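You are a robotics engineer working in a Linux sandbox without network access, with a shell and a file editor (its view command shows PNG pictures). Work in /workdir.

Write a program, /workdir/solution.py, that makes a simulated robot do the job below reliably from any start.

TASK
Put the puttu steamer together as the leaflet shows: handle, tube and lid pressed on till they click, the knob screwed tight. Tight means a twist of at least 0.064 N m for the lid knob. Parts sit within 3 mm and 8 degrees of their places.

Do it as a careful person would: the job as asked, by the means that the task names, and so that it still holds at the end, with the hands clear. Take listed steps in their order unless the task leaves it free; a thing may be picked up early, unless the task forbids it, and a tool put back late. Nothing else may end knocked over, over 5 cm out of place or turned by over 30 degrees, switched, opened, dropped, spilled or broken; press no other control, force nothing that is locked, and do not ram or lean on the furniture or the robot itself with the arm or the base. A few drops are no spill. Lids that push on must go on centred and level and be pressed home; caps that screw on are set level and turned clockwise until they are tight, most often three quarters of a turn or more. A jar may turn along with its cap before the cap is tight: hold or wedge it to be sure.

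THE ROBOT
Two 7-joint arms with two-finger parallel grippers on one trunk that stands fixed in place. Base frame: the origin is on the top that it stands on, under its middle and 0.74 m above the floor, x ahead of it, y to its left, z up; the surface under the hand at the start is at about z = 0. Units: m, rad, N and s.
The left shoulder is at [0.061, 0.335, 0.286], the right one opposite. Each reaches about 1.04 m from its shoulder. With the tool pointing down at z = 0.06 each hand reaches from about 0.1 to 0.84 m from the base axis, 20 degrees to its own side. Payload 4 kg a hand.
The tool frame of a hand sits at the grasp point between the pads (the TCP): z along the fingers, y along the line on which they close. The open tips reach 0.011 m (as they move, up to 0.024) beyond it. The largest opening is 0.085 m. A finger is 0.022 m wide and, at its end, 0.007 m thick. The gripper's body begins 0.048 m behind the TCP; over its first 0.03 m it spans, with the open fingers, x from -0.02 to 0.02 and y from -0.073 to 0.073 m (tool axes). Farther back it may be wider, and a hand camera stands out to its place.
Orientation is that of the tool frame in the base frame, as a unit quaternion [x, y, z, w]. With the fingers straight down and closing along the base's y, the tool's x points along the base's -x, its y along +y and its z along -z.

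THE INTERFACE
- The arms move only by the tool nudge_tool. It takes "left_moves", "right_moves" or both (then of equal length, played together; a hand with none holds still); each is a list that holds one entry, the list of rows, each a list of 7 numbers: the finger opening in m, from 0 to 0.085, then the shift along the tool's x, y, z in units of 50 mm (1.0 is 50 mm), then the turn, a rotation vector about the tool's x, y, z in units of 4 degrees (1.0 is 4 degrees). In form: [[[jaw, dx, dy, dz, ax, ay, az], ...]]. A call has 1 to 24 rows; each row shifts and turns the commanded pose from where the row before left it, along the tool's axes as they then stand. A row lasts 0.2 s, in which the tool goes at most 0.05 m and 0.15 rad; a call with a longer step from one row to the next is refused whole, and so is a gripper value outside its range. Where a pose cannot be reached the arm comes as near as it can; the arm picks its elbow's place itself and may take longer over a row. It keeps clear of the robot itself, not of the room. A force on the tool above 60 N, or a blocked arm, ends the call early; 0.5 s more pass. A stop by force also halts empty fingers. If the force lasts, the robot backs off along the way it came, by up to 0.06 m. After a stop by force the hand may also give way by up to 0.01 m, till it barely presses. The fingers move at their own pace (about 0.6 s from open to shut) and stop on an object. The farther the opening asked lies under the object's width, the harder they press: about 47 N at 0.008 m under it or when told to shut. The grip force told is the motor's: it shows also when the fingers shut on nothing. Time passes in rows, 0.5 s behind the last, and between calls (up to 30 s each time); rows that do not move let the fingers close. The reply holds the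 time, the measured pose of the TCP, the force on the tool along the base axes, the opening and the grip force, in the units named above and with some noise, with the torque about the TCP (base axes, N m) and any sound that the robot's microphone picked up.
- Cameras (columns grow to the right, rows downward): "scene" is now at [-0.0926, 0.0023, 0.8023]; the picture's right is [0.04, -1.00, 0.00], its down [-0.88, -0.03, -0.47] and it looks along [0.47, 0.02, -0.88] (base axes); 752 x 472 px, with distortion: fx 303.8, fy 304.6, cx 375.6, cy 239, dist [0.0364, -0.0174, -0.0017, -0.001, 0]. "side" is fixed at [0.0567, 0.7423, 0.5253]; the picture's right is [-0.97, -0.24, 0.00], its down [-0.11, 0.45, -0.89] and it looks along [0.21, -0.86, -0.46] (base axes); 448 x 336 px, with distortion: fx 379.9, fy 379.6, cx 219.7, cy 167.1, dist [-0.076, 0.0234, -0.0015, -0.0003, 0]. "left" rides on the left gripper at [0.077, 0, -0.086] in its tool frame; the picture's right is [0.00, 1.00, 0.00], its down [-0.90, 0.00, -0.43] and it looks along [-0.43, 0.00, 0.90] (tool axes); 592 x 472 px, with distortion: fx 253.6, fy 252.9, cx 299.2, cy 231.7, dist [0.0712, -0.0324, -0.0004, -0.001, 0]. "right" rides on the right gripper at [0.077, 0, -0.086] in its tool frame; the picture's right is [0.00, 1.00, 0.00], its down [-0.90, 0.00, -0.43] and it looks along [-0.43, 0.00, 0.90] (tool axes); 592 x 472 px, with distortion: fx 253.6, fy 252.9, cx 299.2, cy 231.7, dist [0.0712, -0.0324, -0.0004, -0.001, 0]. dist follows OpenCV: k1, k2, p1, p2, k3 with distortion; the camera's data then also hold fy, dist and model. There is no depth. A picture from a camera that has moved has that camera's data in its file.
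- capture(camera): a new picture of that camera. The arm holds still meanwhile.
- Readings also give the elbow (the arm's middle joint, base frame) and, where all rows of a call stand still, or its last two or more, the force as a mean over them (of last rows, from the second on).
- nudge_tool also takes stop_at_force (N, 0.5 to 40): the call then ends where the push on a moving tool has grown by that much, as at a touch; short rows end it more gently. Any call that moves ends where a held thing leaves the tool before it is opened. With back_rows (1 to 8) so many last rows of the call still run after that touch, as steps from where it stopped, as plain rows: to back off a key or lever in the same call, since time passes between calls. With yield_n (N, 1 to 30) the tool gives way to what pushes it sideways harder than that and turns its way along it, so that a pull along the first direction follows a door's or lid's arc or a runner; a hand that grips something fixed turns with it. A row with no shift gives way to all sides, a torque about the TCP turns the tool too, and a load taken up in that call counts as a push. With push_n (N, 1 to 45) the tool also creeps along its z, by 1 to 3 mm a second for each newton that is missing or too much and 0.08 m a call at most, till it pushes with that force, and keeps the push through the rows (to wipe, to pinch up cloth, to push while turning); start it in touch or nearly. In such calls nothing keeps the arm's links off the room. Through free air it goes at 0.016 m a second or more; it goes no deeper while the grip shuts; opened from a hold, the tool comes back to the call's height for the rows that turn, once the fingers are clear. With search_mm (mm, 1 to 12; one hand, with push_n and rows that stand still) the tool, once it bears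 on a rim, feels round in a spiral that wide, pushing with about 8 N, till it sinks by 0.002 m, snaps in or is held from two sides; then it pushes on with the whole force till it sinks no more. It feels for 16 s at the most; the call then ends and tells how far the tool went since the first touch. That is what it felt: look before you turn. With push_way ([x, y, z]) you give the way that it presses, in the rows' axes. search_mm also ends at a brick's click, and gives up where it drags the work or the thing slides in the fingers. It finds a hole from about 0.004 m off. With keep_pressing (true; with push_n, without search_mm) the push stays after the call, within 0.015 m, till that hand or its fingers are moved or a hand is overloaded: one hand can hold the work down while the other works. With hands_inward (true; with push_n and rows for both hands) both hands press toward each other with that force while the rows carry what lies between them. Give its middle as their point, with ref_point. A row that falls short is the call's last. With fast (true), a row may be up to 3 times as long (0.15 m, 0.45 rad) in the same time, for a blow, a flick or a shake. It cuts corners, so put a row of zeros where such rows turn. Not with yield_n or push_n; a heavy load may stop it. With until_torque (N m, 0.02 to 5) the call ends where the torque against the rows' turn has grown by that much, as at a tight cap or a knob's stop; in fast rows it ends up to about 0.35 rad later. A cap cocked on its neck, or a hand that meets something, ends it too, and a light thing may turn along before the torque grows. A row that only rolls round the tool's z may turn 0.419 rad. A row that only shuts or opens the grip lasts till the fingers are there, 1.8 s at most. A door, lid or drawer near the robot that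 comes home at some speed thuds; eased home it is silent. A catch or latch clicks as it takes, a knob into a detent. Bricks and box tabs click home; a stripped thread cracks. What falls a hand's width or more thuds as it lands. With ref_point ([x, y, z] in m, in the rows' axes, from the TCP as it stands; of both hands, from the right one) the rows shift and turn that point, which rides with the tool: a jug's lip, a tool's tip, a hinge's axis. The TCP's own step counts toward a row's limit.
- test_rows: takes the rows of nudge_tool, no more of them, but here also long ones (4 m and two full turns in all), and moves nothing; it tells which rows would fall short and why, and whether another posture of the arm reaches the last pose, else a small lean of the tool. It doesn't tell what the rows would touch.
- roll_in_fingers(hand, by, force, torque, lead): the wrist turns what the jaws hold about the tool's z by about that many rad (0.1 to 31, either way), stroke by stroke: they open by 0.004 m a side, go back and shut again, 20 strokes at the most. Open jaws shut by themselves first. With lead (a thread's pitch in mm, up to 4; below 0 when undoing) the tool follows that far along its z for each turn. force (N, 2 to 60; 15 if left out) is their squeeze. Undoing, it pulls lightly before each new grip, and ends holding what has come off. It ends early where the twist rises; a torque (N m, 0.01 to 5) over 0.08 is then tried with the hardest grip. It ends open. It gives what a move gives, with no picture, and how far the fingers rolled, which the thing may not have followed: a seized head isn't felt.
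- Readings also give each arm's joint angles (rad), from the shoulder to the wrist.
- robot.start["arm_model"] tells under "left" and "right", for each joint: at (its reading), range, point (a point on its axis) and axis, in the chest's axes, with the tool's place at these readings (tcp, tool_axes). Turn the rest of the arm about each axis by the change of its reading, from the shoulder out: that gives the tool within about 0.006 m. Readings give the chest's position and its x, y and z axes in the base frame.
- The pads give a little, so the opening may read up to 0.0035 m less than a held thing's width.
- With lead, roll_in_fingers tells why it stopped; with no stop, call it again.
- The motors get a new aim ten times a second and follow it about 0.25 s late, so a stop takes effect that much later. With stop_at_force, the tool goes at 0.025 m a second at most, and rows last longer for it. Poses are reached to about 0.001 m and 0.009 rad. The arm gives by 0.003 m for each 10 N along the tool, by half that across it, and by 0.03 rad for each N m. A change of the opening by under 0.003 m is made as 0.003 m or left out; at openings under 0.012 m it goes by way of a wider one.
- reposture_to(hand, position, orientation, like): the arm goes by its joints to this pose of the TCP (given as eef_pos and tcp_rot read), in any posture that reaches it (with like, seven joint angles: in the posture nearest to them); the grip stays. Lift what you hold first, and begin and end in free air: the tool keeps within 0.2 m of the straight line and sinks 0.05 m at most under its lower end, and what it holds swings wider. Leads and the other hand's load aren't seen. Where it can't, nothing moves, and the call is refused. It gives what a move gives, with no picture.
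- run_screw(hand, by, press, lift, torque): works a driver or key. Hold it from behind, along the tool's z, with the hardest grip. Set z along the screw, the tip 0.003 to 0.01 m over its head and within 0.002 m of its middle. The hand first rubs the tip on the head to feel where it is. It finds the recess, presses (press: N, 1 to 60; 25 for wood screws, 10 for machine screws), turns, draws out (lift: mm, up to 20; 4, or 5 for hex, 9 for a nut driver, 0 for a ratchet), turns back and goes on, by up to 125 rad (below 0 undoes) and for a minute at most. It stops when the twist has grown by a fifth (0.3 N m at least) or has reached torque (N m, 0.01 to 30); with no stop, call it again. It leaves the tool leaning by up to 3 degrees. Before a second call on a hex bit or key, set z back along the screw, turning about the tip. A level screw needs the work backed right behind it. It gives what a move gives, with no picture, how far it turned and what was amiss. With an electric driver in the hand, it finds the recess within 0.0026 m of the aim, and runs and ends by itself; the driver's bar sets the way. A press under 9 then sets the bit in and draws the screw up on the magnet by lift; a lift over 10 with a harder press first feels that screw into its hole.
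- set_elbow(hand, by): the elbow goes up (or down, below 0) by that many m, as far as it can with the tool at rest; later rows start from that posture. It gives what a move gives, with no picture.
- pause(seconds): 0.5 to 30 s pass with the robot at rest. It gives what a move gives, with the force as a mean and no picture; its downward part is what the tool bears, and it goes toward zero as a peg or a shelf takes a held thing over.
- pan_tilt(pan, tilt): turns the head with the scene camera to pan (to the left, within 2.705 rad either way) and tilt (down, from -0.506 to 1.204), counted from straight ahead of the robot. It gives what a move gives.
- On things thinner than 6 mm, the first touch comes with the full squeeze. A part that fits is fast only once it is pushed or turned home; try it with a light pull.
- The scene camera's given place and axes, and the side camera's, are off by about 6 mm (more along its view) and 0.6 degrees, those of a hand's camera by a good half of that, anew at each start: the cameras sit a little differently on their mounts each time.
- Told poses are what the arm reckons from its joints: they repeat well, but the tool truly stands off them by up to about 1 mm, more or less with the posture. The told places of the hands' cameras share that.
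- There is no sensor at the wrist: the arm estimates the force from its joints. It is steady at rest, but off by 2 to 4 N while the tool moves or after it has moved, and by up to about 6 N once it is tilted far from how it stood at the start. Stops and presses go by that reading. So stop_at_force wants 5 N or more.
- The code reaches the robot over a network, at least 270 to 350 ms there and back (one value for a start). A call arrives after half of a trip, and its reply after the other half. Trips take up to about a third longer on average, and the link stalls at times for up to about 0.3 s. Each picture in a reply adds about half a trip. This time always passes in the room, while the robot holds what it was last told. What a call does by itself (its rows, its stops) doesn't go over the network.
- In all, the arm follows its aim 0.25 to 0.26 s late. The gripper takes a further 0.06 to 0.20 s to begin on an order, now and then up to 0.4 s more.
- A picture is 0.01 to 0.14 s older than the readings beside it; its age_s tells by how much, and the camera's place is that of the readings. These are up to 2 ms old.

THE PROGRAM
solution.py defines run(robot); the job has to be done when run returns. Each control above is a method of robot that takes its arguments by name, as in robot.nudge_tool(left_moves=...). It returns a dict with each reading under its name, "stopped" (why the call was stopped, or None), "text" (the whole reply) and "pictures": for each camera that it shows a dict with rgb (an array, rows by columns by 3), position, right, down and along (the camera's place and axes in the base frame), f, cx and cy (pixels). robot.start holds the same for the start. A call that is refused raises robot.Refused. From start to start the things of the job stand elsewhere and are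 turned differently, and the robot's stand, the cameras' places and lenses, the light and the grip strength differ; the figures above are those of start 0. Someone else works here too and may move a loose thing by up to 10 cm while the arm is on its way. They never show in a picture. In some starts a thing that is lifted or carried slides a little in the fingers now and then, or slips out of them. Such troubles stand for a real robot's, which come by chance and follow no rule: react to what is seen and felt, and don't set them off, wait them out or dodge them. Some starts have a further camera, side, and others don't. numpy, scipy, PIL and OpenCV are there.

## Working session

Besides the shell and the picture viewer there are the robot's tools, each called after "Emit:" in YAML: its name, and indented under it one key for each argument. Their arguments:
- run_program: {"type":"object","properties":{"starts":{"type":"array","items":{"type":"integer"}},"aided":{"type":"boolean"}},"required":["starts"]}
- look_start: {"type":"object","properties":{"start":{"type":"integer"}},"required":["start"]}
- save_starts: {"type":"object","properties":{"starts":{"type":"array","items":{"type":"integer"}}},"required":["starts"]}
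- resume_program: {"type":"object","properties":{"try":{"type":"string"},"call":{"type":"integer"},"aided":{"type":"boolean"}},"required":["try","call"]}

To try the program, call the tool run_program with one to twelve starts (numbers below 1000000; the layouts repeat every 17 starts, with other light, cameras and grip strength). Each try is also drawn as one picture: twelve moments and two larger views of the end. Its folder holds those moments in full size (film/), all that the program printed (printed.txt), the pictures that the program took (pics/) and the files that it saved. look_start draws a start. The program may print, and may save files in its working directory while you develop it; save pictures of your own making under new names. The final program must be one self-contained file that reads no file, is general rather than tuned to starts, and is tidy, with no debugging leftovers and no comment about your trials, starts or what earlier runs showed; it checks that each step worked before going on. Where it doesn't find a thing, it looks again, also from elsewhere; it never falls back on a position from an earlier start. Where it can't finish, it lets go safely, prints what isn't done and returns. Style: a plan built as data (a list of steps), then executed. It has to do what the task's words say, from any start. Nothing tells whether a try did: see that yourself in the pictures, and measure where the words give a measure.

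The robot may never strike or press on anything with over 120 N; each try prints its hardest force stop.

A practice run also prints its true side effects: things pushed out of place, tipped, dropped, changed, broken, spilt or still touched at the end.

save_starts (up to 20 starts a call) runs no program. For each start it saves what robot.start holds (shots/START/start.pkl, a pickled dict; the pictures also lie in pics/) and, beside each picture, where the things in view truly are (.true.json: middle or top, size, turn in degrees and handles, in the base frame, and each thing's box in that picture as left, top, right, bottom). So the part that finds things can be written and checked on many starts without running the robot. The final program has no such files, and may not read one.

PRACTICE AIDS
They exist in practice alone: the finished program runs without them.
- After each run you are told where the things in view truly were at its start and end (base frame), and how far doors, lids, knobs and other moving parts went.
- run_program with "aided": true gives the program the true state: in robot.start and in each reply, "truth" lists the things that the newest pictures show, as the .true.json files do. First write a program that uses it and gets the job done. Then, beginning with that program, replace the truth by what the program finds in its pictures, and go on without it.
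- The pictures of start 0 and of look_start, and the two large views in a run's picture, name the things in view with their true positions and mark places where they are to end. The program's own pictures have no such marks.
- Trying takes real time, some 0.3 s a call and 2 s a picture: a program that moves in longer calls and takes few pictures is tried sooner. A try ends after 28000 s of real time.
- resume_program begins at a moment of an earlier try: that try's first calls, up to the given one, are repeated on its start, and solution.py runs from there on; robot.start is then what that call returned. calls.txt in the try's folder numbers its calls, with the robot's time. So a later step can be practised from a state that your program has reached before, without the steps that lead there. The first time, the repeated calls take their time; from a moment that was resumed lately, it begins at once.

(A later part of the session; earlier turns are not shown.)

```bash
cd /workdir; cat src/m_hands.py src/n_job.py src/o_plan.py
```

```text
# ---------------------------------------------------------------- taking, passing and setting down

Grasp = namedtuple("Grasp", "cost tool width opening")
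Target = namedtuple("Target", "poses lift")

SPINS = np.array([turn(Z, angle) for angle in np.arange(24) * 15 * DEG])


def spins(name):
    """The turns about a thing's own axis that make no difference to it."""
    return SPINS[:1] if name in ("handle", "shaft") else SPINS


@functools.cache
def grasps(name):
    """The ways to hold a thing, with the tool's pose in the thing's axes, the most wanted first."""
    found = []
    for pinch in PINCHES[name]:
        width, opening = pinch.width * MM, pinch.opening * MM
        for lean, side in itertools.product(pinch.leans, (1, -1)):
            way = rotation(pinch.closing * lean * DEG) @ pinch.way
            tool = pose(np.array(pinch.point) * MM - way * (fingertip(width) - pinch.bite * MM),
                        frame(way, side * np.cross(pinch.closing, way)))
            if way[2] < -0.5:
                lowest = apply(tool, hand_balls(width)[:, :3])[:, 2].min()
                tool = shifted(tool, max(0, 2.3 * MM - lowest) * Z)
            balls = carried(tool[None], hand_balls(opening))[0]
            if name not in SHAPES or (SHAPES[name].distance(balls[:, :3]) - balls[:, 3]).min() > 1.5 * MM:
                found.append(Grasp(pinch.cost + min(abs(lean - pinch.leans[0]), 90) / 25 + 0.4 * tool[2, 0],
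                                   tool, width, opening))
    return sorted(found, key=lambda grasp: grasp.cost)


def cheapest(options):
    return min(options, key=lambda option: option.cost, default=None)


class Hands:
    """Picks parts up, passes them from hand to hand and sets them down."""

    def __init__(self, rig, eyes):
        self.rig, self.room, self.eyes, self.arms = rig, rig.room, eyes, rig.arms

    def go(self, options):
        """Travel to the start of the first of these options that can be reached."""
        for option in options[:3]:
            if option.arm.travel(option.q, option.stages):
                return option
        raise Trouble("an arm finds no way")

    def leaves(self, arm, grasp, target, since=None):
        """The ways to bring a part in this grasp to its target and let go."""
        return arm.options(grasp, target.poses @ grasp.tool, pose(target.lift * Z), leaving=True, since=since)

    def choose(self, name, target):
        """The best way to take a part so that it can go to its target, by way of the other hand if need be."""
        direct, spare = [], []
        for grasp in grasps(name):
            if direct and grasp.cost + 2.5 > cheapest(direct).cost:
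                break
            for arm in self.arms:
                tools = self.room.poses[name] @ spins(name) @ grasp.tool
                for take in arm.options(grasp, tools, pose(0.08 * Z), (name,))[:1]:
                    leave = cheapest(self.leaves(arm, grasp, target, take.q))
                    if leave:
                        direct.append(take._replace(cost=take.cost + leave.cost - grasp.cost))
                    else:
                        spare.append(take)
        passable = (take for take in sorted(spare, key=lambda take: take.cost)
                    if any(self.partners(take.arm.other, name, take.grasp, target)))
        if take := cheapest(direct) or next(passable, None):
            return take
        raise Trouble(f"no hand can get at the {name}")

    def fetch(self, name, target, views):
        """Pick a part up; the arm that holds it."""
        take = self.choose(name, target)
        arm, grasp = take.arm, take.grasp._replace(tool=inverse(self.room.poses[name]) @ take.stages[2])
        arm.grip(grasp.opening)
        self.go([take])
        arm.move(take.stages[1])
        if views:
            self.eyes.confirm(name, views + self.eyes.snap(arm.hand))
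        else:
            self.eyes.spot(name, *self.eyes.snap(arm.hand), within=0.015)
        self.close_on(arm, grasp, self.room.poses[name])
        arm.load = Load(name, inverse(arm.tool) @ self.room.poses.pop(name), grasp)
        arm.move(shifted(arm.aimed, 0.03 * Z), 0.006)
        arm.withdraw()
        return arm

    def close_on(self, arm, grasp, T):
        """Bring the open fingers round a thing at this pose and shut them on it."""
        tool = T @ grasp.tool
        arm.place(backed(tool, 0.022))
        if arm.feel(tool, 0.004, 9) and gap(arm.tool, tool)[0] > 2.5 * MM:
            raise Trouble("the fingers met something on their way")
        arm.grip(0)
        if abs(arm.width - grasp.width) > 4 * MM:
            arm.grip(grasp.opening)
            raise Trouble("the fingers did not close on the thing as planned")

    def partners(self, taker, name, held, target):
        """The grasps with which an arm can take a part out of the other hand and bring it to its target."""
        giving = np.vstack([*carried(np.array([backed(held.tool, d) for d in (0, 0.02)]), hand_balls(held.opening)),
                            carried(held.tool[None], hand_balls(held.width))[0]])
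        for grasp in grasps(name):
            tools = spins(name) @ grasp.tool
            room = np.min([apart(carried(backed(tools, back), hand_balls(opening)), giving).min(1) for back, opening in
                           ((0, grasp.width), (0, grasp.opening), (0.02, grasp.opening))], 0)
            if room.max() > 2 * MM and self.leaves(taker, grasp, target):
                for k in np.argsort(-room)[:2]:
                    if room[k] > 2 * MM:
                        yield grasp._replace(tool=tools[k])

    def meeting(self, giver, grasp):
        """A posture for each arm in which the other hand faces the held part with this grasp, or None."""
        taker, fixed, opened = giver.other, self.rig.fixed, hand_balls(grasp.opening)
        places = np.array(list(itertools.product((0.28, 0.36, 0.44), (-0.15, 0, 0.15), (0.14, 0.22, 0.3, 0.38))))
        turns = frame(directions((90, 115, 140), 12)[:, None], directions((20, 70, 110, 160), 3)).reshape(-1, 3, 3)
        mine = pose(places[:, None], turns).reshape(-1, 4, 4)
        theirs = mine @ giver.load.place @ grasp.tool
        cost = 4 * mine[:, 2, 3] + sum(angle_between(tools[:, :3, 2], (0.3, -arm.side, -0.3)) ** 2
                                       for arm, tools in ((giver, mine), (taker, theirs)))
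        for group in np.array_split(np.argsort(cost)[:3000], 10):
            group = group[giver.hand_room(backed(mine[group], 0.03), giver.bulk(), fixed) > ROOMY]
            group = group[giver.hand_room(mine[group], giver.bulk(), fixed) > ROOMY]
            group = group[taker.hand_room(backed(theirs[group], 0.07), opened, fixed) > ROOMY]
            giving = giver.reach(mine[group], [backed(mine[group], 0.05)], fixed)
            taking = taker.reach(backed(theirs[group], 0.07), [theirs[group]], fixed)
            total = giving.cost + taking.cost + cost[group]
            for k in np.argsort(total)[:np.isfinite(total).sum()]:
                links = taker.sweep(taking.q[k], [theirs[group[k]]], opened[-20:])
                if apart(links, giver.balls(giving.q[k])).min() > ROOMY:
                    return giving.q[k], taking.q[k]
        return None

    def hand_over(self, giver, target):
        """Pass the held part to the other hand, which holds it in a better way; that hand's arm."""
        taker, name = giver.other, giver.load.name
        held = giver.load.grasp._replace(tool=inverse(giver.load.place))
        plans = ((grasp, self.meeting(giver, grasp)) for grasp in self.partners(taker, name, held, target))
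        grasp, postures = next((plan for plan in itertools.islice(plans, 6) if plan[1]), (None, None))
        if grasp is None or not giver.travel(postures[0]):
            raise Trouble(f"the hands cannot meet to pass the {name}")
        giver.claim = giver.balls()
        taker.grip(grasp.opening)
        if not taker.travel(postures[1]):
            raise Trouble(f"the hands cannot meet to pass the {name}")
        self.eyes.gauge(giver, self.eyes.snap(*HANDS), steamer=False)
        taker.move(backed(giver.held @ grasp.tool, 0.04))
        self.eyes.gauge(giver, self.eyes.snap(*HANDS), steamer=False)
        self.close_on(taker, grasp, giver.held)
        taker.load = Load(name, inverse(taker.tool) @ giver.held, grasp)
        giver.release(held.opening)
        giver.withdraw()
        return taker

    def bring(self, arm, target):
        """Carry the held part to above its target; the option by which it goes on."""
        for _ in range(2):
            grasp = arm.load.grasp._replace(tool=inverse(arm.load.place))
            if options := self.leaves(arm, grasp, target):
                return self.go(options)
            arm = self.hand_over(arm, target)
        raise Trouble(f"the {arm.load.name} cannot be brought to its place")

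    def free_spot(self, name, side):
        """A target where a part can stand on the bare table, away from everything and on this side."""
        places = np.array(list(itertools.product(np.arange(0.25, 0.5, 0.02), np.arange(-0.5, 0.5, 0.02), [0])))
        room = np.min([shape.distance(apply(inverse(T), places + 5 * MM * Z)) - (0.07 if other != "board" else 0)
                       for other, shape, T in self.room.things(but=(name,))], 0)
        room = np.minimum(room, np.minimum(places[:, 1] - self.room.right, self.room.left - places[:, 1]) - 0.08)
        merit = np.minimum(room, 0.06) - 0.05 * length(places - (0.4, 0.42 * side, 0))
        return Target(pose(places[merit.argmax()] + 3 * MM * Z) @ SPINS, 0.08)

    def set_down(self, arm, target):
        """Stand the held part on the table and let go."""
        option = self.bring(arm, target)
        arm, name = option.arm, option.arm.load.name
        arm.place(shifted(option.stages[1], 0.01 * Z))
        arm.feel(shifted(option.stages[1], -0.012 * Z))
        self.room.poses[name] = arm.held
        arm.release(option.grasp.opening)
        arm.withdraw()


# ---------------------------------------------------------------- the job's steps

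class Job:
    """The steps of putting the steamer together; each checks its own result and raises Trouble otherwise."""

    FORCES = (12, 20, 28, 36, 45)
    STROKE, THREAD = 2.35, 8 * np.pi
    # Both are far over the 0.064 N m asked for, since the wrist's reading wanders by more than that.
    FIRM_TWIST, LEAST_TWIST = 0.35, 0.2

    def __init__(self, robot):
        self.room = Room()
        self.rig = Rig(robot, self.room)
        self.eyes = Eyes(self.rig)
        self.hands = Hands(self.rig, self.eyes)
        self.first_views = [self.eyes.view(robot.start["pictures"][hand], hand) for hand in HANDS]
        self.restless, self.calibrated = set(), False
        self.sounds = {}

    holder = property(lambda self: next((arm for arm in self.rig.arms if arm.load), None))

    def clicked(self, name):
        """Whether a part was heard to click home, and not to pop off since."""
        heard = re.findall("snap|click|pop", " ".join(self.sounds.get(name, ())))
        return bool(heard) and heard[-1] != "pop"

    def survey(self):
        """Measure the table and find the large things on it."""
        self.rig.call("pan_tilt", pan=0.0, tilt=1.1)
        views = self.eyes.snap("scene") + self.first_views if self.first_views else self.eyes.glance()
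        self.first_views = []
        measure_table(self.room, views[0])
        self.eyes.update(views, ("leaflet", "pot", "tube"))
        self.eyes.find_boards(views)
        if not {"leaflet", "pot"} <= set(self.room.poses):
            raise Trouble("the pot or the leaflet does not show")
        self.restless = {name for name in self.room.poses if name in ROUND and self.eyes.stirs(name, views[0])}

    def calibrate(self):
        if "pot" not in self.room.poses:
            self.survey()
        views = self.eyes.calibrate()
        self.calibrated = True
        measure_table(self.room, views[0])
        self.eyes.find_boards(views)
        self.eyes.update(views, [name for name in THINGS if name != "pot"])

    def secure(self, name):
        """Stand a part up on the bare table if it rocks or rolls where it lies."""
        if not self.holder:
            if name not in self.restless or name not in self.room.poses:
                return
            self.eyes.spot(name, self.eyes.look(self.room.centre(name), 0.22, (10, 25), name=name))
        target = self.hands.free_spot(name, self.holder.side if self.holder else np.sign(self.room.centre(name)[1]))
        self.hands.set_down(self.holder or self.hands.fetch(name, target, []), target)
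        self.restless.remove(name)

    def roomy_turn(self):
        """The least turn of the pot after which its handle will crowd neither the robot nor the other things."""
        room, angles = self.room, np.arange(-180, 180, 5) * DEG
        taken = [np.c_[apply(T, shape.points), np.zeros(len(shape.points))]
                 for _, shape, T in room.things(but=("pot", "board", "handle"))]
        taken = np.vstack([self.rig.fixed, *taken])
        taken = taken[taken[:, 2] < 0.2] * (1, 1, 0, 1)
        handles = room.poses["pot"] @ np.array([turn(Z, angle) for angle in angles])
        handles = carried(handles, beads((0.085, 0, 0, 0.012), (0.175, 0, 0, 0.012), 5))
        cramped = 0.045 - apart(handles, taken).min(1)
        behind = 0.17 - handles[:, -1, 0]
        return angles[np.argmin(np.maximum(cramped, 0) / 0.01 + np.maximum(behind, 0) / 0.04 + abs(angles))]

    def make_room(self):
        """Turn the pot on the spot, if its handle would otherwise be in the way."""
        for _ in range(5):
            angle, pot = np.clip(self.roomy_turn(), -50 * DEG, 50 * DEG), self.room.poses["pot"]
            if abs(angle) < 12 * DEG:
                return
            onward = pot @ turn(Z, angle) @ inverse(pot)
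            if not (option := self.hold_on("neck", self.rig.arms, onward)):
                raise Trouble("no hand can turn the pot")
            with self.holding(option):
                option.arm.move(onward @ option.arm.aimed)
                self.room.poses["pot"] = onward @ self.room.poses["pot"]
            self.eyes.locate("pot")

    def put_on(self, name):
        """Fetch a part and slide it onto its seat."""
        room, seat = self.room, SEATS[name]
        views = [] if self.holder or name in room.mounted else self.eyes.locate(name)
        if name in room.mounted:
            return
        target = Target(room.seat(name, seat.loose + 3 * MM) @ spins(name), seat.entry - seat.loose + 0.04)
        option = self.hands.bring(self.holder or self.hands.fetch(name, target, views), target)
        arm = option.arm
        arm.claim = arm.sweep(arm.q, option.stages, np.vstack([arm.bulk(), hand_balls(option.grasp.opening)]))
        self.eyes.watch_seat(arm)
        if name in CLICKING:
            self.rig.sounds = self.sounds[name] = []
        self.slide_on(arm)
        if name in ("tube", "lid"):
            self.push_till_click(arm, name)
        room.mount(name, inverse(room.poses["pot"]) @ arm.held)
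        arm.release(option.grasp.opening)
        arm.withdraw()
        if not self.eyes.inspect(name, self.eyes.snap(*HANDS)):
            raise Trouble(f"the {name} did not stay on")

    def over_seat(self, arm, height):
        """The tool's pose that holds its part upright on the line of its seat, at this height."""
        T = self.room.seat(arm.load.name, height)
        if arm.load.name in ROUND:
            T[:3, :3] = swing(arm.held[:3, 2], Z) @ arm.held[:3, :3]
        return T @ inverse(arm.load.place)

    def engage(self, arm, searching):
        """Aim the held part at its seat and lower it a little way on; tells whether it went on, else lifts it."""
        name, seat = arm.load.name, SEATS[arm.load.name]
        engaged = max(seat.entry - 5 * MM, seat.loose)
        passed = (seat.entry + engaged) / 2 + seat.give
        if gap(arm.tool, self.over_seat(arm, seat.entry))[1] > 15 * DEG:
            raise Trouble(f"the {name} has turned in the fingers")
        arm.move(self.over_seat(arm, seat.entry + 6 * MM), 0.01)
        self.eyes.gauge(arm, self.eyes.snap(*HANDS))
        arm.place(self.over_seat(arm, seat.entry + 3 * MM))
        arm.feel(self.over_seat(arm, engaged), force=5)
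        if searching and arm.held[2, 3] > passed:
            arm.push(9, search_mm=3)
            arm.ease()
        self.eyes.gauge(arm, self.eyes.snap(*HANDS))
        x, y, z = (inverse(self.room.seat(name, 0)) @ arm.held)[:3, 3]
        if np.hypot(x, y) < 2 * MM and z < passed:
            return True
        arm.move(shifted(arm.aimed, 0.014 * Z))
        return False

    def slide_on(self, arm):
        """Lower the held part onto its seat; if it keeps meeting the rim, hold the steamer and feel for the way."""
        name, seat = arm.load.name, SEATS[arm.load.name]
        if not any(self.engage(arm, False) for _ in range(2)):
            with self.holding(self.hold_on(HOLDS[name], [arm.other]), pressing=name == "handle"):
                if not any(self.engage(arm, True) for _ in range(2)):
                    raise Trouble(f"the {name} does not go on")
        if arm.held[2, 3] > seat.loose + 8 * MM:
            arm.feel(shifted(arm.aimed, (seat.loose + 3 * MM - arm.held[2, 3]) * Z), 0.003, 8)
        if seat.entry - 5 * MM > seat.loose:
            arm.feel(shifted(arm.aimed, (seat.loose - arm.held[2, 3] - (name != "handle") * 3 * MM) * Z))

    def push_till_click(self, arm, name):
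        """Press down ever harder till the part clicks; last of all a little harder than a push can be asked for."""
        for force in self.FORCES:
            if not self.clicked(name):
                arm.push(force)
        if not self.clicked(name):
            arm.move(shifted(arm.aimed, -2 * MM * Z), 0.5 * MM, still=3)

    def press_home(self, name):
        """Press a part down with the fingertips: the ring till it lies on its ledge, the others till they click."""
        self.put_on(name)
        room, seat, press = self.room, SEATS[name], PRESSES[name]
        if self.clicked(name) and room.mounted[name][2, 3] < seat.home + MM:
            return
        grasp = Grasp(0, pose((press.top + fingertip(press.opening)) * Z, frame(-Z, X)), press.opening, press.opening)
        tools = room.poses["pot"] @ room.mounted[name] @ pose(3 * MM * Z) @ SPINS @ grasp.tool
        with self.working(grasp, tools, "neck" if name == "handle" else None) as arm:
            above = room.poses["pot"] @ room.mounted[name]
            tool = pose(above[:3, 3] + grasp.tool[:3, 3], frame(-Z, arm.tool[:3, 0]))
            arm.place(shifted(tool, 0.012 * Z))
            if name == "ring":
                arm.feel(shifted(tool, (seat.home - above[2, 3] - 0.012) * Z), 0.002, 28)
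            else:
                arm.feel(shifted(tool, -0.006 * Z))
                self.push_till_click(arm, name)
            arm.ease()
            arm.grip(press.opening + 0.01)
        self.check_home(name)
        if name in CLICKING and not self.clicked(name):
            raise Trouble(f"the {name} has not clicked")

    def check_home(self, name):
        if not self.eyes.inspect(name) or self.room.mounted[name][2, 3] > SEATS[name].home + MM:
            raise Trouble(f"the {name} is not home")

    def screw_tight(self, name):
        """Turn the knob down its stud, stroke by stroke, till it stalls; the other hand holds the steamer."""
        self.put_on(name)
        room, grasp = self.room, grasps(name)[0]
        tools = room.poses["pot"] @ room.mounted[name] @ SPINS @ grasp.tool
        with self.working(grasp, tools, "stack", rolling=True) as arm:
            arm.centre_wrist()
            tool = pose(room.seat(name, SEATS[name].home)[:3, 3] + grasp.tool[:3, 3], frame(-Z, arm.tool[:3, 0]))
            tool = tool @ turn(Z, -self.STROKE / 2)
            self.hands.close_on(arm, grasp, tool @ inverse(grasp.tool))
            total = stalls = 0
            while stalls < 3 and total < 1.6 * self.THREAD:
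                angle, stopped = self.stroke(arm, tool, self.FIRM_TWIST if total < self.THREAD + 2 else self.LEAST_TWIST)
                total, stalls = total + angle, stalls + 1 if stopped and angle < 0.3 else 0
                arm.release(grasp.opening)
        self.check_home(name)
        if stalls < 3 or not self.clicked("lid"):
            raise Trouble(f"the {name} is not tight")

    def stroke(self, arm, tool, limit):
        """Grip the knob and turn it, pressing so that the lid stays on; the angle, and whether the twist ended it."""
        if arm.jaw:
            arm.place(tool)
            arm.grip(0)
        self.push_till_click(arm, "lid")
        stopped = arm.move(arm.aimed @ turn(Z, self.STROKE), push_n=8, until_torque=limit)
        return gap(tool, arm.tool)[1], stopped

    @contextlib.contextmanager
    def working(self, grasp, tools, hold, rolling=False):
        """Bring a hand over one of these poses on the steamer, which the other hand may hold meanwhile."""
        work, steady = self.share_out(grasp, tools, hold, rolling)
        with self.holding(steady, pressing=hold == "neck"):
            work.arm.grip(grasp.opening)
            self.hands.go([work])
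            try:
                work.arm.move(work.stages[1])
                self.eyes.confirm("pot", self.eyes.snap(work.arm.hand))
                yield work.arm
            finally:
                work.arm.withdraw()

    def share_out(self, grasp, tools, hold, rolling):
        """The best option for the working hand and, if the steamer is to be held, one that suits it for the other."""
        pairs, opened = [], hand_balls(grasp.opening)
        for arm in self.rig.arms:
            for work in arm.options(grasp, tools, pose(0.05 * Z), ("pot",) if rolling else ())[:12:3]:
                arm.claim = arm.sweep(work.q, work.stages, opened)
                if rolling:
                    arm.claim = np.vstack([arm.claim, *carried(tools[::2], opened)])
                steady = hold and self.hold_on(hold, [arm.other])
                arm.claim = None
                if steady or not hold:
                    pairs.append((work.cost + (steady.cost if hold else 0), work, steady))
        if not pairs:
            raise Trouble("the hands cannot get at the steamer")
        return min(pairs, key=lambda pair: pair[0])[1:]

    def hold_on(self, hold, arms, onward=np.eye(4)):
        """The best option for one of these arms to hold the steamer and make a motion with it, or None."""
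        for way in grasps(hold):
            tools = self.room.poses["pot"] @ spins(hold) @ way.tool
            if best := cheapest([option for arm in arms for option in arm.options(way, tools, onward, ("pot",))]):
                return best
        return None

    @contextlib.contextmanager
    def holding(self, option, pressing=False):
        """Hold the steamer meanwhile by this option, if any, and press it onto the table if asked."""
        if not option:
            yield
            return
        arm, grasp = option.arm, option.grasp._replace(tool=inverse(self.room.poses["pot"]) @ option.stages[2])
        arm.grip(grasp.opening)
        self.hands.go([option])
        arm.claim = arm.sweep(arm.q, option.stages, hand_balls(grasp.opening))
        try:
            arm.move(option.stages[1])
            self.eyes.confirm("pot", self.eyes.snap(arm.hand))
            self.hands.close_on(arm, grasp, self.room.poses["pot"])
            if pressing:
                arm.push(40, keep_pressing=True)
            yield
        finally:
            arm.release(grasp.opening)
            arm.withdraw()

    def recover(self, afresh):
        """Get the hands into free air and see where the steamer now stands; to begin afresh, set a held part down."""
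        for arm in self.rig.arms:
            arm.withdraw()
        if afresh:
            self.clear_hands()
        if self.calibrated:
            self.eyes.locate("pot")

    def clear_hands(self):
        for arm in self.rig.arms:
            arm.withdraw()
        if arm := self.holder:
            self.hands.set_down(arm, self.hands.free_spot(arm.load.name, arm.side))
        for arm in self.rig.arms:
            arm.park()


# ---------------------------------------------------------------- the plan

Step = namedtuple("Step", "text action arguments", defaults=((),))

PLAN = [
    Step("survey the table", Job.survey),
    Step("keep the tube from rolling away", Job.secure, ("tube",)),
    Step("calibrate the cameras", Job.calibrate),
    Step("make room for the handle", Job.make_room),
    Step("set the handle on its tab", Job.put_on, ("handle",)),
    Step("press the handle on till it clicks", Job.press_home, ("handle",)),
    Step("set the gasket on the neck", Job.put_on, ("ring",)),
    Step("push the gasket down onto its ledge", Job.press_home, ("ring",)),
    Step("lay the steam disc on the neck", Job.put_on, ("disc",)),
    Step("set the tube over the neck", Job.put_on, ("tube",)),
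    Step("press the tube on till it clicks", Job.press_home, ("tube",)),
    Step("slide the sleeve onto the tube", Job.put_on, ("sleeve",)),
    Step("see that the tube is still home", Job.press_home, ("tube",)),
    Step("set the lid on the tube", Job.put_on, ("lid",)),
    Step("press the lid on till it clicks", Job.press_home, ("lid",)),
    Step("set the knob on its stud", Job.put_on, ("knob",)),
    Step("screw the knob tight", Job.screw_tight, ("knob",)),
    Step("take the hands clear", Job.clear_hands),
]
ATTEMPTS = 8


def carry_out(job, step):
    """Try a step till its own checks pass; tells whether they did."""
    for attempt in range(ATTEMPTS):
        try:
            if attempt:
                job.recover(afresh=attempt % 3 == 0)
            step.action(job, *step.arguments)
            return True
        except (Trouble, job.rig.robot.Refused) as trouble:
            print(f"{step.text}: {trouble}")
    return False


def run(robot):
    job = Job(robot)
    for number, step in enumerate(PLAN):
        if not carry_out(job, step):
            carry_out(job, PLAN[-1])
            print("Not done:", "; ".join(step.text for step in PLAN[number:-1] or PLAN[-1:]))
            return
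    print("The steamer is put together.")
```

```bash
cd /workdir; cat src/k_look.py src/l_eyes.py; cat dev/spy.py dev/snap.py dev/lg.sh dev/ar.sh
```

```text
# ---------------------------------------------------------------- going to look

def directions(tilts, count):
    """Unit vectors at these angles from the vertical (in degrees), all round."""
    return np.array([np.cos(tilt * DEG) * Z + np.sin(tilt * DEG) * heading(2 * np.pi * k / count)
                     for tilt in tilts for k in range(count if tilt else 1)])


def unlike(views, target, angle=45 * DEG, roll=0):
    """A wish for a camera that sees the target from another side than these views do, and rolled against them."""
    def wish(cameras):
        if not views:
            return 0
        aside = np.min([angle_between(cameras[:, :3, 3] - target, view.eye - target) for view in views], 0)
        rolled = np.min([angle_between(cameras[:, 2, :3], view.pose[2, :3]) for view in views], 0)
        return 8 * np.clip(angle - aside, 0, None) + 3 * np.clip(roll - rolled, 0, None)
    return wish


class Cameras:
    """Takes pictures, and brings a hand's camera to where it sees a thing well."""

    def __init__(self, rig):
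        self.rig, self.room = rig, rig.room
        self.mounts = {camera: np.eye(4) for camera in ("scene", *HANDS)}

    def snap(self, *cameras):
        self.rig.call("pause", seconds=0.5)
        return [self.view(self.rig.robot.capture(camera=camera)["pictures"][camera], camera) for camera in cameras]

    def view(self, picture, camera):
        told = (self.rig.arms[HANDS.index(camera)].tool @ LENS if camera in HANDS
                else pose(picture["position"], frame(picture["along"], picture["right"])))
        fixed = self.rig.fixed
        balls = np.vstack([fixed[fixed[:, 2] < 0.4], *(arm.balls(bulk=arm.bulk(False)) for arm in self.rig.arms)])
        return View(picture, camera, told, self.mounts, balls)

    def look(self, target, distance, tilts, wish=None, name=None, arm=None):
        """A picture of the target from about this distance, by the nearest free hand; wish rates camera poses."""
        free = [arm for arm in self.rig.arms if arm.load is None and arm.claim is None]
        for arm in [arm] if arm else sorted(free, key=lambda arm: length(arm.chain.shoulder - target)):
            if self.aim(arm, target, distance, tilts, wish, name):
                if arm.other.claim is None and self.hidden(target, apply(arm.tool, LENS[:3, 3]), arm.other.balls(), name):
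                    arm.other.park()
                return self.snap(arm.hand)[0]
        raise Trouble("no camera can get a view")

    def aim(self, arm, target, distance, tilts, wish, name):
        obstacles, rolls = arm.obstacles(), heading(np.arange(12) * 30 * DEG + 0.1)
        eyes = target + np.vstack([directions(tilts, 12) * d for d in distance * np.array([1, 1.25, 1.6])])
        cameras = pose(eyes[:, None], frame(target - eyes[:, None], rolls)).reshape(-1, 4, 4)
        cost = [3 * length(eye - target) / distance + 6 * self.hidden(target, eye, obstacles, name) for eye in eyes]
        cost = np.repeat(cost, len(rolls)) + (wish(cameras) if wish else 0)
        tools = cameras @ inverse(LENS)
        for group in np.array_split(np.argsort(cost, kind="stable"), 1 + len(cost) // 300):
            group = group[arm.hand_room(tools[group], arm.bulk(), obstacles) > ROOMY + 2 * MM]
            reach = arm.reach(tools[group], obstacles=obstacles)
            best = np.argsort(reach.cost + cost[group])[:min(3, np.isfinite(reach.cost).sum())]
            if any(arm.travel(reach.q[k]) for k in best):
                return True
        return False

    def hidden(self, target, eye, balls, name):
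        """The share of the target's surroundings that the robot or other things hide from the eye."""
        points = target + 15 * MM * np.array([0 * X, X, -X, Y, -Y])
        covered = screened(points, eye, balls)
        for _, shape, T in self.room.things(but=(name, "board")):
            covered |= shape.hides(apply(inverse(T), points), apply(inverse(T), eye))
        return covered.mean()

    def glance(self):
        """The scene camera's view with the arms out of the way."""
        for arm in self.rig.arms:
            arm.park()
        return self.snap("scene")

    def roam(self):
        """Views of the whole table from the hands' cameras."""
        views = []
        for arm, (x, y) in itertools.product(self.rig.arms, ((0.15, 0.12), (0.45, 0.15), (0.45, 0.48), (0.15, 0.45))):
            with contextlib.suppress(Trouble):
                views.append(self.look(np.array([x, y * arm.side, 0]), 0.36, (0, 15, 30), arm=arm))
        return views


# ---------------------------------------------------------------- keeping track of the things

def likeness(body, finish, views, others):
    """How much what shows of a body has the colour of this finish."""
    points, values = apply(body.T, body.shape.skin(2 * MM)), []
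    for view in views:
        seen = points[view.shows(points)]
        for shape, T in [(body.shape, body.T), *others]:
            seen = seen[~shape.hides(apply(inverse(T), seen + MM * unit(view.eye - seen)), apply(inverse(T), view.eye))]
        if len(seen):
            values.extend(view.sample(view.finishes[finish], view.project(seen)[None])[0])
    return np.mean(values) if values else 0.0


class Eyes(Cameras):
    """Finds the things and keeps the room's poses true to the pictures."""

    def update(self, views, names, near=None):
        """Find these things anew, the known ones only where they lie near a place and show in a view."""
        room = self.room
        for name in names:
            if name in room.mounted or any(arm.load and arm.load.name == name for arm in self.rig.arms):
                continue
            place = room.centre(name) if name in room.poses else None
            if place is not None and (near is not None and length(place - near) > 0.2
                                      or not any(view.shows(place[None])[0] for view in views)):
                continue
            search = Search(room, name, views)
            find = search.find if near is None or name in STANDING else search.measure
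            for body in map(find, [None] if place is None else [place, None]):
                if body and body.likely:
                    room.poses[name] = body.T
                    break

    def find_boards(self, views):
        self.room.boards = []
        while len(self.room.boards) < 4 and (body := Search(self.room, "board", views).find()) and body.likeness > 0.4:
            self.room.boards.append(body.T)

    def calibrate(self):
        """Learn how the cameras truly sit on their mounts, from views of the pot from all sides."""
        room, views = self.room, []
        self.mounts.update({camera: np.eye(4) for camera in self.mounts})
        for arm in self.rig.arms:
            own, target = [], room.poses["pot"][:3, 3] + 0.08 * Z
            for _ in range(4):
                own.append(self.look(target, 0.2, (15, 35, 50), unlike(own, target, roll=1.2), "pot", arm))
            views += own
        overview = self.glance()
        for reaches in ((12, 10, 8, 6, 5, 4, 3, 2, 2), (4, 3, 2, 2)):
            pot = Search(room, "pot", views).measure(room.centre("pot"))
            if pot is None:
                break
            boards = [Body(SHAPES["board"], T, UPRIGHT) for T in room.boards]
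            fit([pot, *boards], overview + views, room.solids(but=("pot",)), reaches, calibrate=True)
            room.poses["pot"], room.boards = pot.T, [board.T for board in boards]
        if pot is None or not pot.plain:
            room.poses.pop("pot")
            raise Trouble("the views of the pot do not agree")
        return overview + views

    def study(self, name, place):
        """Look at a place from two sides; the views, if they plainly show the thing there or close by."""
        room, views, distance = self.room, [], 0.15 + self.room.shape(name).radius
        for _ in range(5):
            views.append(self.look(place, distance, (10, 25, 40), unlike(views, place), name))
            body = Search(room, name, views).measure(place, aloft=place[2] > 0.08 and name != "pot")
            if not (body and body.plain):
                views = views[-1:]
                body = Search(room, name, views).measure()
                if not (body and body.likely):
                    break
            place, room.poses[name] = body.centre, body.T
            close = sum(length(view.eye - place) < 1.7 * distance for view in views)
            if close > (1 if body.sure and body.lead > 10 else 2):
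                return None if self.mistaken(name, body, views) else views
        return None

    def mistaken(self, name, body, views):
        """Whether another part of like colour and size fits a body's place better; it is then noted there."""
        room = self.room
        del room.poses[name]
        for other in set(SEATS) - {name, *room.mounted}:
            if name != "pot" and rivals(name, other) and abs(SHAPES[other].radius - body.shape.radius) < 16 * MM:
                rival = Search(room, other, views).measure(body.centre)
                if rival and length(rival.centre - body.centre) < 0.015 and rival.evidence > body.evidence:
                    room.poses[other] = rival.T
                    return True
        room.poses[name] = body.T
        return False

    def leads(self, name):
        """Places where a thing may be, each from a wider search than the one before."""
        room, tried = self.room, []
        if name in room.poses:
            yield room.centre(name)
        elif name in SEATS and "pot" in room.poses:
            self.inspect(name)
            if name in room.poses or name in room.mounted:
                yield room.centre(name) if name in room.poses else None
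        for gather in (self.glance, self.roam):
            room.poses.pop(name, None)
            views = gather()
            for _ in range(3):
                if body := Search(room, name, views, tried).find():
                    tried.append(body.centre)
                    yield body.centre

    def locate(self, name):
        """Measure closely where a thing is, and its neighbours; the views that did it."""
        for place in self.leads(name):
            if name in self.room.mounted:
                return []
            if views := self.study(name, place):
                if name != "pot":
                    self.update(views, [other for other in THINGS[1:] if other != name], place)
                return views
        for other in SEATS:
            self.room.poses.pop(other, None)
        raise Trouble(f"the {name} is nowhere to be seen")

    def stirs(self, name, before):
        """Whether a thing moves by itself: whether its part of the scene camera's view changes more than the table."""
        table = before.within(*self.room.bounds) * before.unmasked > 0.5
        thing = before.cover(SHAPES[name], self.room.poses[name]) > 0
        for view in self.snap(*["scene"] * 3) if thing.any() else ():
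            change = np.log((view.image.mean(2) + 8) / (before.image.mean(2) + 8))
            change = abs(cv2.GaussianBlur(change - np.median(change), (0, 0), 0.8))
            if np.percentile(change[thing], 97) > 2.5 * np.percentile(change[table], 97):
                return True
        return False

    def spot(self, name, view, within=0.04):
        """Find a thing by one view alone, close to where it was."""
        place = self.room.centre(name)
        body = Search(self.room, name, [view]).measure(place)
        if not (body and body.plain and length(body.centre - place) < within):
            raise Trouble(f"the {name} is not where it was")
        self.room.poses[name] = body.T

    def steamer(self, views, spread, others=()):
        """The steamer where it was, free to shift only in those directions that these views tell well."""
        body = Body(self.room.steamer, self.room.poses["pot"])
        rays = [unit(body.centre - view.eye)[:2] for view in views if len(body.edges(view, others).points) > 60]
        told, ways = np.linalg.eigh(sum((np.eye(2) - np.outer(ray, ray) for ray in rays), np.zeros((2, 2))))
        body.axes = frame(Z, np.r_[ways[:, 0], 0])
        body.spread = np.r_[np.where(told > 0.35, spread[:2], 0.03 * MM), spread[2:]]
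        return body

    def confirm(self, name, views):
        """Check that a thing still is where it was, in the last of these views too, and measure it with them all."""
        room = self.room
        body = self.steamer(views, UNMOVED) if name == "pot" else Body(SHAPES[name], room.poses[name])
        fit([body], views, room.solids(but=(name,)))
        if not (body.steady if name == "pot" else body.plain):
            raise Trouble(f"the {name} is not where it was")
        room.poses[name] = body.T

    def watch_seat(self, arm):
        """Bring the other hand's camera to see the held part and its seat from the side, and measure both."""
        name, views = arm.load.name, self.snap(arm.hand)
        mouth = self.room.seat(name, SEATS[name].entry + 0.01)

        def slantwise(cameras):
            x, y, _ = apply(inverse(mouth), cameras[:, :3, 3]).T
            return 10 * abs(np.arctan2(abs(y), x) - 40 * DEG)

        wish = slantwise if name == "handle" else unlike(views, mouth[:3, 3], 70 * DEG)
        self.gauge(arm, views + [self.look(mouth[:3, 3], 0.18, (55, 70, 80), wish, "pot", arm.other)])

    def gauge(self, arm, views, steamer=True):
        """Measure how the part sits in this arm's fingers, and with it the steamer."""
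        room, name, tool = self.room, arm.load.name, arm.tool
        pot = [self.steamer(views, UNMOVED, [(SHAPES[name], arm.held)])] if steamer else []
        others = room.solids(but=("pot",) if steamer else ())
        pads = pose((fingertip(arm.width) - 8 * MM) * Z)
        planned = inverse(arm.load.grasp.tool @ pads)
        slid = untwist(inverse(pads) @ arm.load.place @ inverse(planned)) * (1, 0, 1, 0, 1, 0)

        def guess(slide):
            return Body(SHAPES[name], tool @ pads @ twist(slid + slide) @ planned, GRIPPED, tool[:3, :3])

        part = guess(np.zeros(6))
        fit([part, *pot], views, others)
        for good, pivots in (("sure", (-0.2, 0, 0.2)), ("plain", (-1.0, -0.7, -0.45, 0.45, 0.7, 1.0))):
            if not getattr(part, good):
                slides = itertools.product((-5 * MM, 0, 5 * MM), [0], (-4 * MM, 0, 4 * MM, 8 * MM), [0], pivots, [0])
                part = best_fit([part, *(guess(np.array(slide)) for slide in slides)], views, room.solids())
                fit([part, *pot], views, others)
        if not all(body.steady for body in (part, *pot)):
            raise Trouble(f"the {name} or the steamer is not where it was")
        arm.load = arm.load._replace(place=inverse(tool) @ part.T)
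        room.poses.update(("pot", body.T) for body in pot)

    def inspect(self, name, views=()):
        """Count a part to the steamer only if views show it on its way home; tells whether they do."""
        if views and self.examine(name, views):
            return True
        target, views = self.room.seat(name, SEATS[name].entry)[:3, 3], []
        for _ in range(2):
            views.append(self.look(target, 0.2, (40, 55, 70), unlike(views, target, 60 * DEG), "pot"))
        if not self.examine(name, views) and name not in self.room.poses:
            body = Search(self.room, name, views).measure(target, aloft=True)
            if body and body.plain:
                self.room.poses[name] = body.T
        return name in self.room.mounted

    def examine(self, name, views):
        room, seat = self.room, SEATS[name]
        room.mount(name, None)
        others, trials = room.solids(but=("pot",)), []
        for height in (None, *np.linspace(seat.home, seat.entry, min(5, 2 + int((seat.entry - seat.home) / 0.007)))):
            part = [] if height is None else [Body(SHAPES[name], room.seat(name, height))]
            trials.append([self.steamer(views, UPRIGHT, [(SHAPES[name], room.seat(name, seat.home))]), *part])
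            fit(trials[-1], views, others)
        steamer, *found = max(trials, key=lambda bodies: sum(body.evidence for body in bodies))
        if steamer.steady:
            room.poses["pot"] = steamer.T
        for part in found:
            if name == "ring":  # by its edges alone it might be taken for its ledge
                part.likeness = likeness(part, FINISHES[name], views, room.solids())
            (x, y, z), off = (inverse(room.seat(name, 0)) @ part.T)[:3, 3], swerve(name, part.T, room.poses["pot"])
            if part.steady and np.hypot(x, y) < 3 * MM and off < 10 * DEG and z < (seat.entry + seat.loose) / 2 + seat.give:
                room.mount(name, pose((seat.out, 0, seat.home if z < seat.home + 2.5 * MM else z)))
            elif part.plain:
                room.poses[name] = part.T
        return name in room.mounted


# ==== practice logging only ====
import pickle, time, traceback
KEY={'pot':'puttu pot','handle':'pot handle','ring':'gasket ring','disc':'steam disc','tube':'puttu tube','sleeve':'wooden grip sleeve','lid':'tube lid','knob':'lid knob','leaflet':'puttu steamer leaflet'}
np.set_printoptions(precision=1,suppress=True,linewidth=200)
class S:
    n=0;t=0;truth={};views=[];snaps=[];depth=0;job=None;log=open('log.txt','w');replies=[];stop=None
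def L(*a):
    S.log.write(f'{S.n:3d} {S.t:4.0f} '+' '*S.depth+' '.join(str(x) for x in a)+'\n');S.log.flush()
class Proxy:
    def __init__(p,r):
        p.r=r;p.Refused=r.Refused;p.start=r.start;p.note(r.start)
    def note(p,r):
        for t in r.get('truth') or []:
            for k,n in KEY.items():
                if n==t['name']: S.truth[k]=dict(t,at=S.n)
        S.t=r.get('time_s',S.t)
    def __getattr__(p,name):
        def f(**k):
            S.n+=1
            try: r=getattr(p.r,name)(**k)
            except p.Refused as e: L('REFUSED',name,str(e)[:200]);raise
            p.note(r);S.replies.append((S.n,name,k,{a:b for a,b in r.items() if a not in('pictures','truth')}))
            extra={a:b for a,b in r.items() if not a.startswith(('left_','right_','chest','head','text','truth','pictures','time_s')) and b and 'joints allow' not in a}
            opts={a:b for a,b in k.items() if a in('stop_at_force','push_n','search_mm','by')}
            if extra or opts:
                h=k.get('hand') or ('left' if 'left_moves' in k else 'right')
                L(' >',name,h,opts,f"z {r[h+'_eef_pos'][2]*1e3:.1f} F",np.array(r[h+'_ft_force']),f"w {r[h+'_gripper_width']*1e3:.1f}",str(extra)[:420]) if h+'_eef_pos' in r else L(name,extra)
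            return r
        return f
def err(name,T):
    t=S.truth.get(name)
    if not t: return ''
    if name=='pot':
        yaw=t['yaw']*DEG;c=np.array(t['centre'])-0.0115*heading(yaw)
        return f"e{(T[:2,3]-c[:2])*1e3} yaw{wrap(np.arctan2(T[1,0],T[0,0])-yaw)/DEG:+.1f}"+('' if t['at']>=S.n-1 else '(old)')
    return f"e{(apply(T,SHAPES[name].centre)-t['centre'])*1e3} tilt {angle_between(T[:3,2],Z)/DEG:.1f}/{t['tilt']:.1f}"+('' if t['at']>=S.n-1 else '(old)')
def bname(b): return next((k for k,s in SHAPES.items() if s is b.shape),'pot')
def bdesc(b):
    if b is None: return 'None'
    n=bname(b);return f"{n} s{b.support:.2f} w{b.weakest:.2f} l{b.likeness:.2f} ev{b.evidence:.0f} lead{min(b.lead,999):.0f} @{b.centre*1e3} "+(err(n,b.T) if n in KEY and n!='leaflet' else '')
_view=Cameras.view
def view(self,picture,camera):
    v=_view(self,picture,camera);v.index=len(S.views)
    S.views.append(dict(n=S.n,camera=camera,told=v.told,balls=np.float32(v.balls),picture={k:x for k,x in picture.items() if k!='rgb'},truth=dict(S.truth)));return v
Cameras.view=view
def pack(a):
    if isinstance(a,View): return ('view',a.index)
    if isinstance(a,Arm): return ('arm',a.hand)
    if isinstance(a,(list,tuple)) and a and isinstance(a[0],View): return ('views',[v.index for v in a])
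    return tuple(a) if isinstance(a,tuple) else a
def state():
    j=S.job;r=j.room
    return dict(n=S.n,poses=dict(r.poses),mounted=dict(r.mounted),boards=list(r.boards),table=(r.back,r.right,r.left),mounts=dict(j.eyes.mounts),truth=dict(S.truth),
        readings={k:v for k,v in j.rig.readings.items() if k not in('pictures','truth')},loads=[a.load and (a.load.name,a.load.place,tuple(a.load.grasp)) for a in j.rig.arms])
def wrapm(cls,name,after=None,snap=False,show=True):
    f=getattr(cls,name)
    def g(self,*a,**k):
        if snap: S.snaps.append(dict(state(),what=name,args=[pack(x) for x in a],kw=k,extra=(self.name,pack(self.views),self.shunned) if cls is Search else None))
        tag=f'#{len(S.snaps)-1}' if snap else ''
        if show: L(name,tag,*[x for x in a if isinstance(x,str)],*[x.hand for x in a if isinstance(x,Arm)],f'cpu{time.process_time():.0f}')
        S.depth+=1
        try: r=f(self,*a,**k)
        except Trouble as e:
            if not getattr(e,'told',0): L('!! TROUBLE',e);e.told=1
            raise
        finally: S.depth-=1
        if after: after(self,r,tag,*a,**k)
        return r
    setattr(cls,name,g)
_fit=fit;last=[]
def fit(bodies,views,*a,**k):
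    _fit(bodies,views,*a,**k);last[:]=bodies
    if S.showfit: L('.',' | '.join(bdesc(b) for b in bodies if bname(b)!='board'),len(views))
S.showfit=False
def loud(cls,name):
    f=getattr(cls,name)
    def g(*a,**k):
        old,S.showfit=S.showfit,True
        try: return f(*a,**k)
        finally: S.showfit=old
    setattr(cls,name,g)
def quiet(f):
    def g(*a,**k):
        old,S.showfit=S.showfit,False
        try: return f(*a,**k)
        finally: S.showfit=old
    return g
best_fit=quiet(best_fit)
for m in ('fitted','refined'): setattr(Search,m,quiet(getattr(Search,m)))
for m in ('gauge','confirm','examine','calibrate'): loud(Eyes,m)
_find=Search.find
wrapm(Search,'find',lambda s,r,tag,*a,**k:s.name!='board' and L('find',tag,s.name,len(s.views),'->',bdesc(r)),True,False)
_spied=Search.find;_measure=Search.measure
def measure(self,*a,**k):
    Search.find=_find
    try: return _measure(self,*a,**k)
    finally: Search.find=_spied
Search.measure=measure
wrapm(Search,'measure',lambda s,r,tag,*a,**k:L('meas',tag,s.name,len(s.views),'->',bdesc(r)),True,False)
for m in ('gauge','confirm'): wrapm(Eyes,m,None,True)
wrapm(Eyes,'examine',lambda s,r,tag,name,*a:L(' =',r,s.room.mounted[name][:3,3]*1e3 if r else ''),True)
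wrapm(Eyes,"stirs",lambda s,r,*a:L(" =",r),True);wrapm(Eyes,"mistaken",lambda s,r,*a:r and L(" MISTAKEN"),False,False)
wrapm(Eyes,'calibrate',lambda s,r,*a:L('mounts',*[(c,untwist(T)*np.r_[[1e3]*3,[1/DEG]*3]) for c,T in s.mounts.items()]))
for m in ('locate','inspect','roam'): wrapm(Eyes,m)
wrapm(Hands,'close_on',lambda s,r,tag,arm,grasp,T:L(f'  held {arm.hand} w{arm.width*1e3:.1f}/{grasp.width*1e3:.1f} lean{angle_between(grasp.tool[:3,2],-Z)/DEG:.0f} tilt{angle_between(arm.tool[:3,2],-Z)/DEG:.0f} off',untwist(inverse(T@grasp.tool)@arm.tool)[:3]*1e3),False,False)
for m in ('hand_over','set_down'): wrapm(Hands,m)
wrapm(Hands,'choose',None,True,False)
wrapm(Job,'roomy_turn',lambda s,r,tag:L('turn',round(r/DEG)),False,False)
for m in ('recover','engage'): wrapm(Job,m)
wrapm(Job,'stroke',lambda s,r,tag,arm,*a:L('stroke',round(r[0],2),r[1],np.round(arm.q[2:],2).tolist()),False,False)
ATTEMPTS=6
_carry=carry_out
def carry_out(job,step):
    S.job=job;L('=====',step.text,f'cpu{time.process_time():.0f}');return _carry(job,step)
_print=print
def print(*a,**k):
    L('PRINT',*a);_print(*a,**k)
_run=run
def run(robot):
    try: _run(Proxy(robot))
    except Exception: L(traceback.format_exc());raise
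    finally: import resource;L('rss',resource.getrusage(0).ru_maxrss//1024,'cpu',time.process_time());pickle.dump(dict(views=S.views,snaps=S.snaps,replies=S.replies,start={k:v for k,v in robot.start.items() if k!='pictures'}),open('spy.pkl','wb'))
"""Rebuild the state of a spied run:  R=Run(folder); j,s,args=R.at(k)"""
exec(open('/workdir/dev/data.py').read())
from PIL import Image
class Run:
    def __init__(R,folder):
        R.folder=folder=glob.glob(f'/workdir/runs/{folder}')[-1];R.__dict__.update(pickle.load(open(folder+'/spy.pkl','rb')))
    def view(R,i,mounts):
        d=R.views[i];rgb=np.array(Image.open(R.file(d)).convert('RGB'))
        v=View(dict(d['picture'],rgb=rgb),d['camera'],d['told'],mounts,np.float64(d['balls']));v.rgb=rgb;v.name=f"{d['n']} {d['camera']}";v.truth=d['truth'];return v
    def file(R,d):
        if d['n']==0: return f"{R.folder}/pics/000_{d['camera']}.png"
        fs=sorted((int(f.split('/')[-1].split('_')[0]),f) for f in glob.glob(R.folder+'/pics/*.png') if '/000_' not in f)
        f=fs[[r[0] for r in R.replies if r[1]=='capture'].index(d['n'])][1];assert d['camera'] in f;return f
    def at(R,k):
        s=R.snaps[k];j=Job.__new__(Job);j.room=r=Room();j.rig=Rig(types.SimpleNamespace(start=R.start),r);j.eyes=Eyes(j.rig);j.hands=Hands(j.rig,j.eyes)
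        j.rig.readings.update(s['readings']);r.back,r.right,r.left=s['table'];r.boards=list(s['boards']);j.eyes.mounts.update(s['mounts'])
        for n,T in s['mounted'].items(): r.mount(n,T)
        r.poses=dict(s['poses'])
        for a,l in zip(j.rig.arms,s['loads']): a.load=l and Load(l[0],l[1],Grasp(*l[2]))
        def un(a):
            if isinstance(a,tuple) and a and isinstance(a[0],str):
                return R.view(a[1],j.eyes.mounts) if a[0]=='view' else [R.view(i,j.eyes.mounts) for i in a[1]] if a[0]=='views' else j.rig.arms[HANDS.index(a[1])]
            return a
        if s['extra']: j.search=Search(r,s['extra'][0],un(s['extra'][1]),s['extra'][2])
        return j,s,[un(a) for a in s['args']]
def desc(b): return 'None' if b is None else f"s{b.support:.2f} w{b.weakest:.2f} l{b.likeness:.2f} ev{b.evidence:.0f} @{b.centre*1e3} tilt{angle_between(b.T[:3,2],Z)/DEG:.1f}"
#!/bin/bash
# compact view of a run's log: lg.sh folder [from] [to]
sed 's/lead999//g; s/l1.00 //g; s/nudge_tool //; s/stopped in row [0-9]* ([a-z]* hand): the force on the tool changed by as much.*/TOUCH/; s/stop_at_force/saf/; s/  */ /g' /workdir/runs/$1/log.txt | awk -v a=${2:-0} -v b=${3:-99999} '$1>=a && $1<=b' | cut -c1-${W:-210}
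#!/bin/bash
# ar.sh folder pattern before after
grep -B${3:-8} -A${4:-3} -E "$2" /workdir/runs/$1/log.txt | sed 's/lead999//g; s/l1.00 //g; s/nudge_tool //; s/stopped in row [0-9]* ([a-z]* hand): the force on the tool changed by as much.*/TOUCH/; s/stopped in row.*left the tool.*/LEFT/; s/stopped in row.*torque grew.*/TWIST/; s/stop_at_force/saf/; s/  */ /g' | cut -c1-${W:-180}
```

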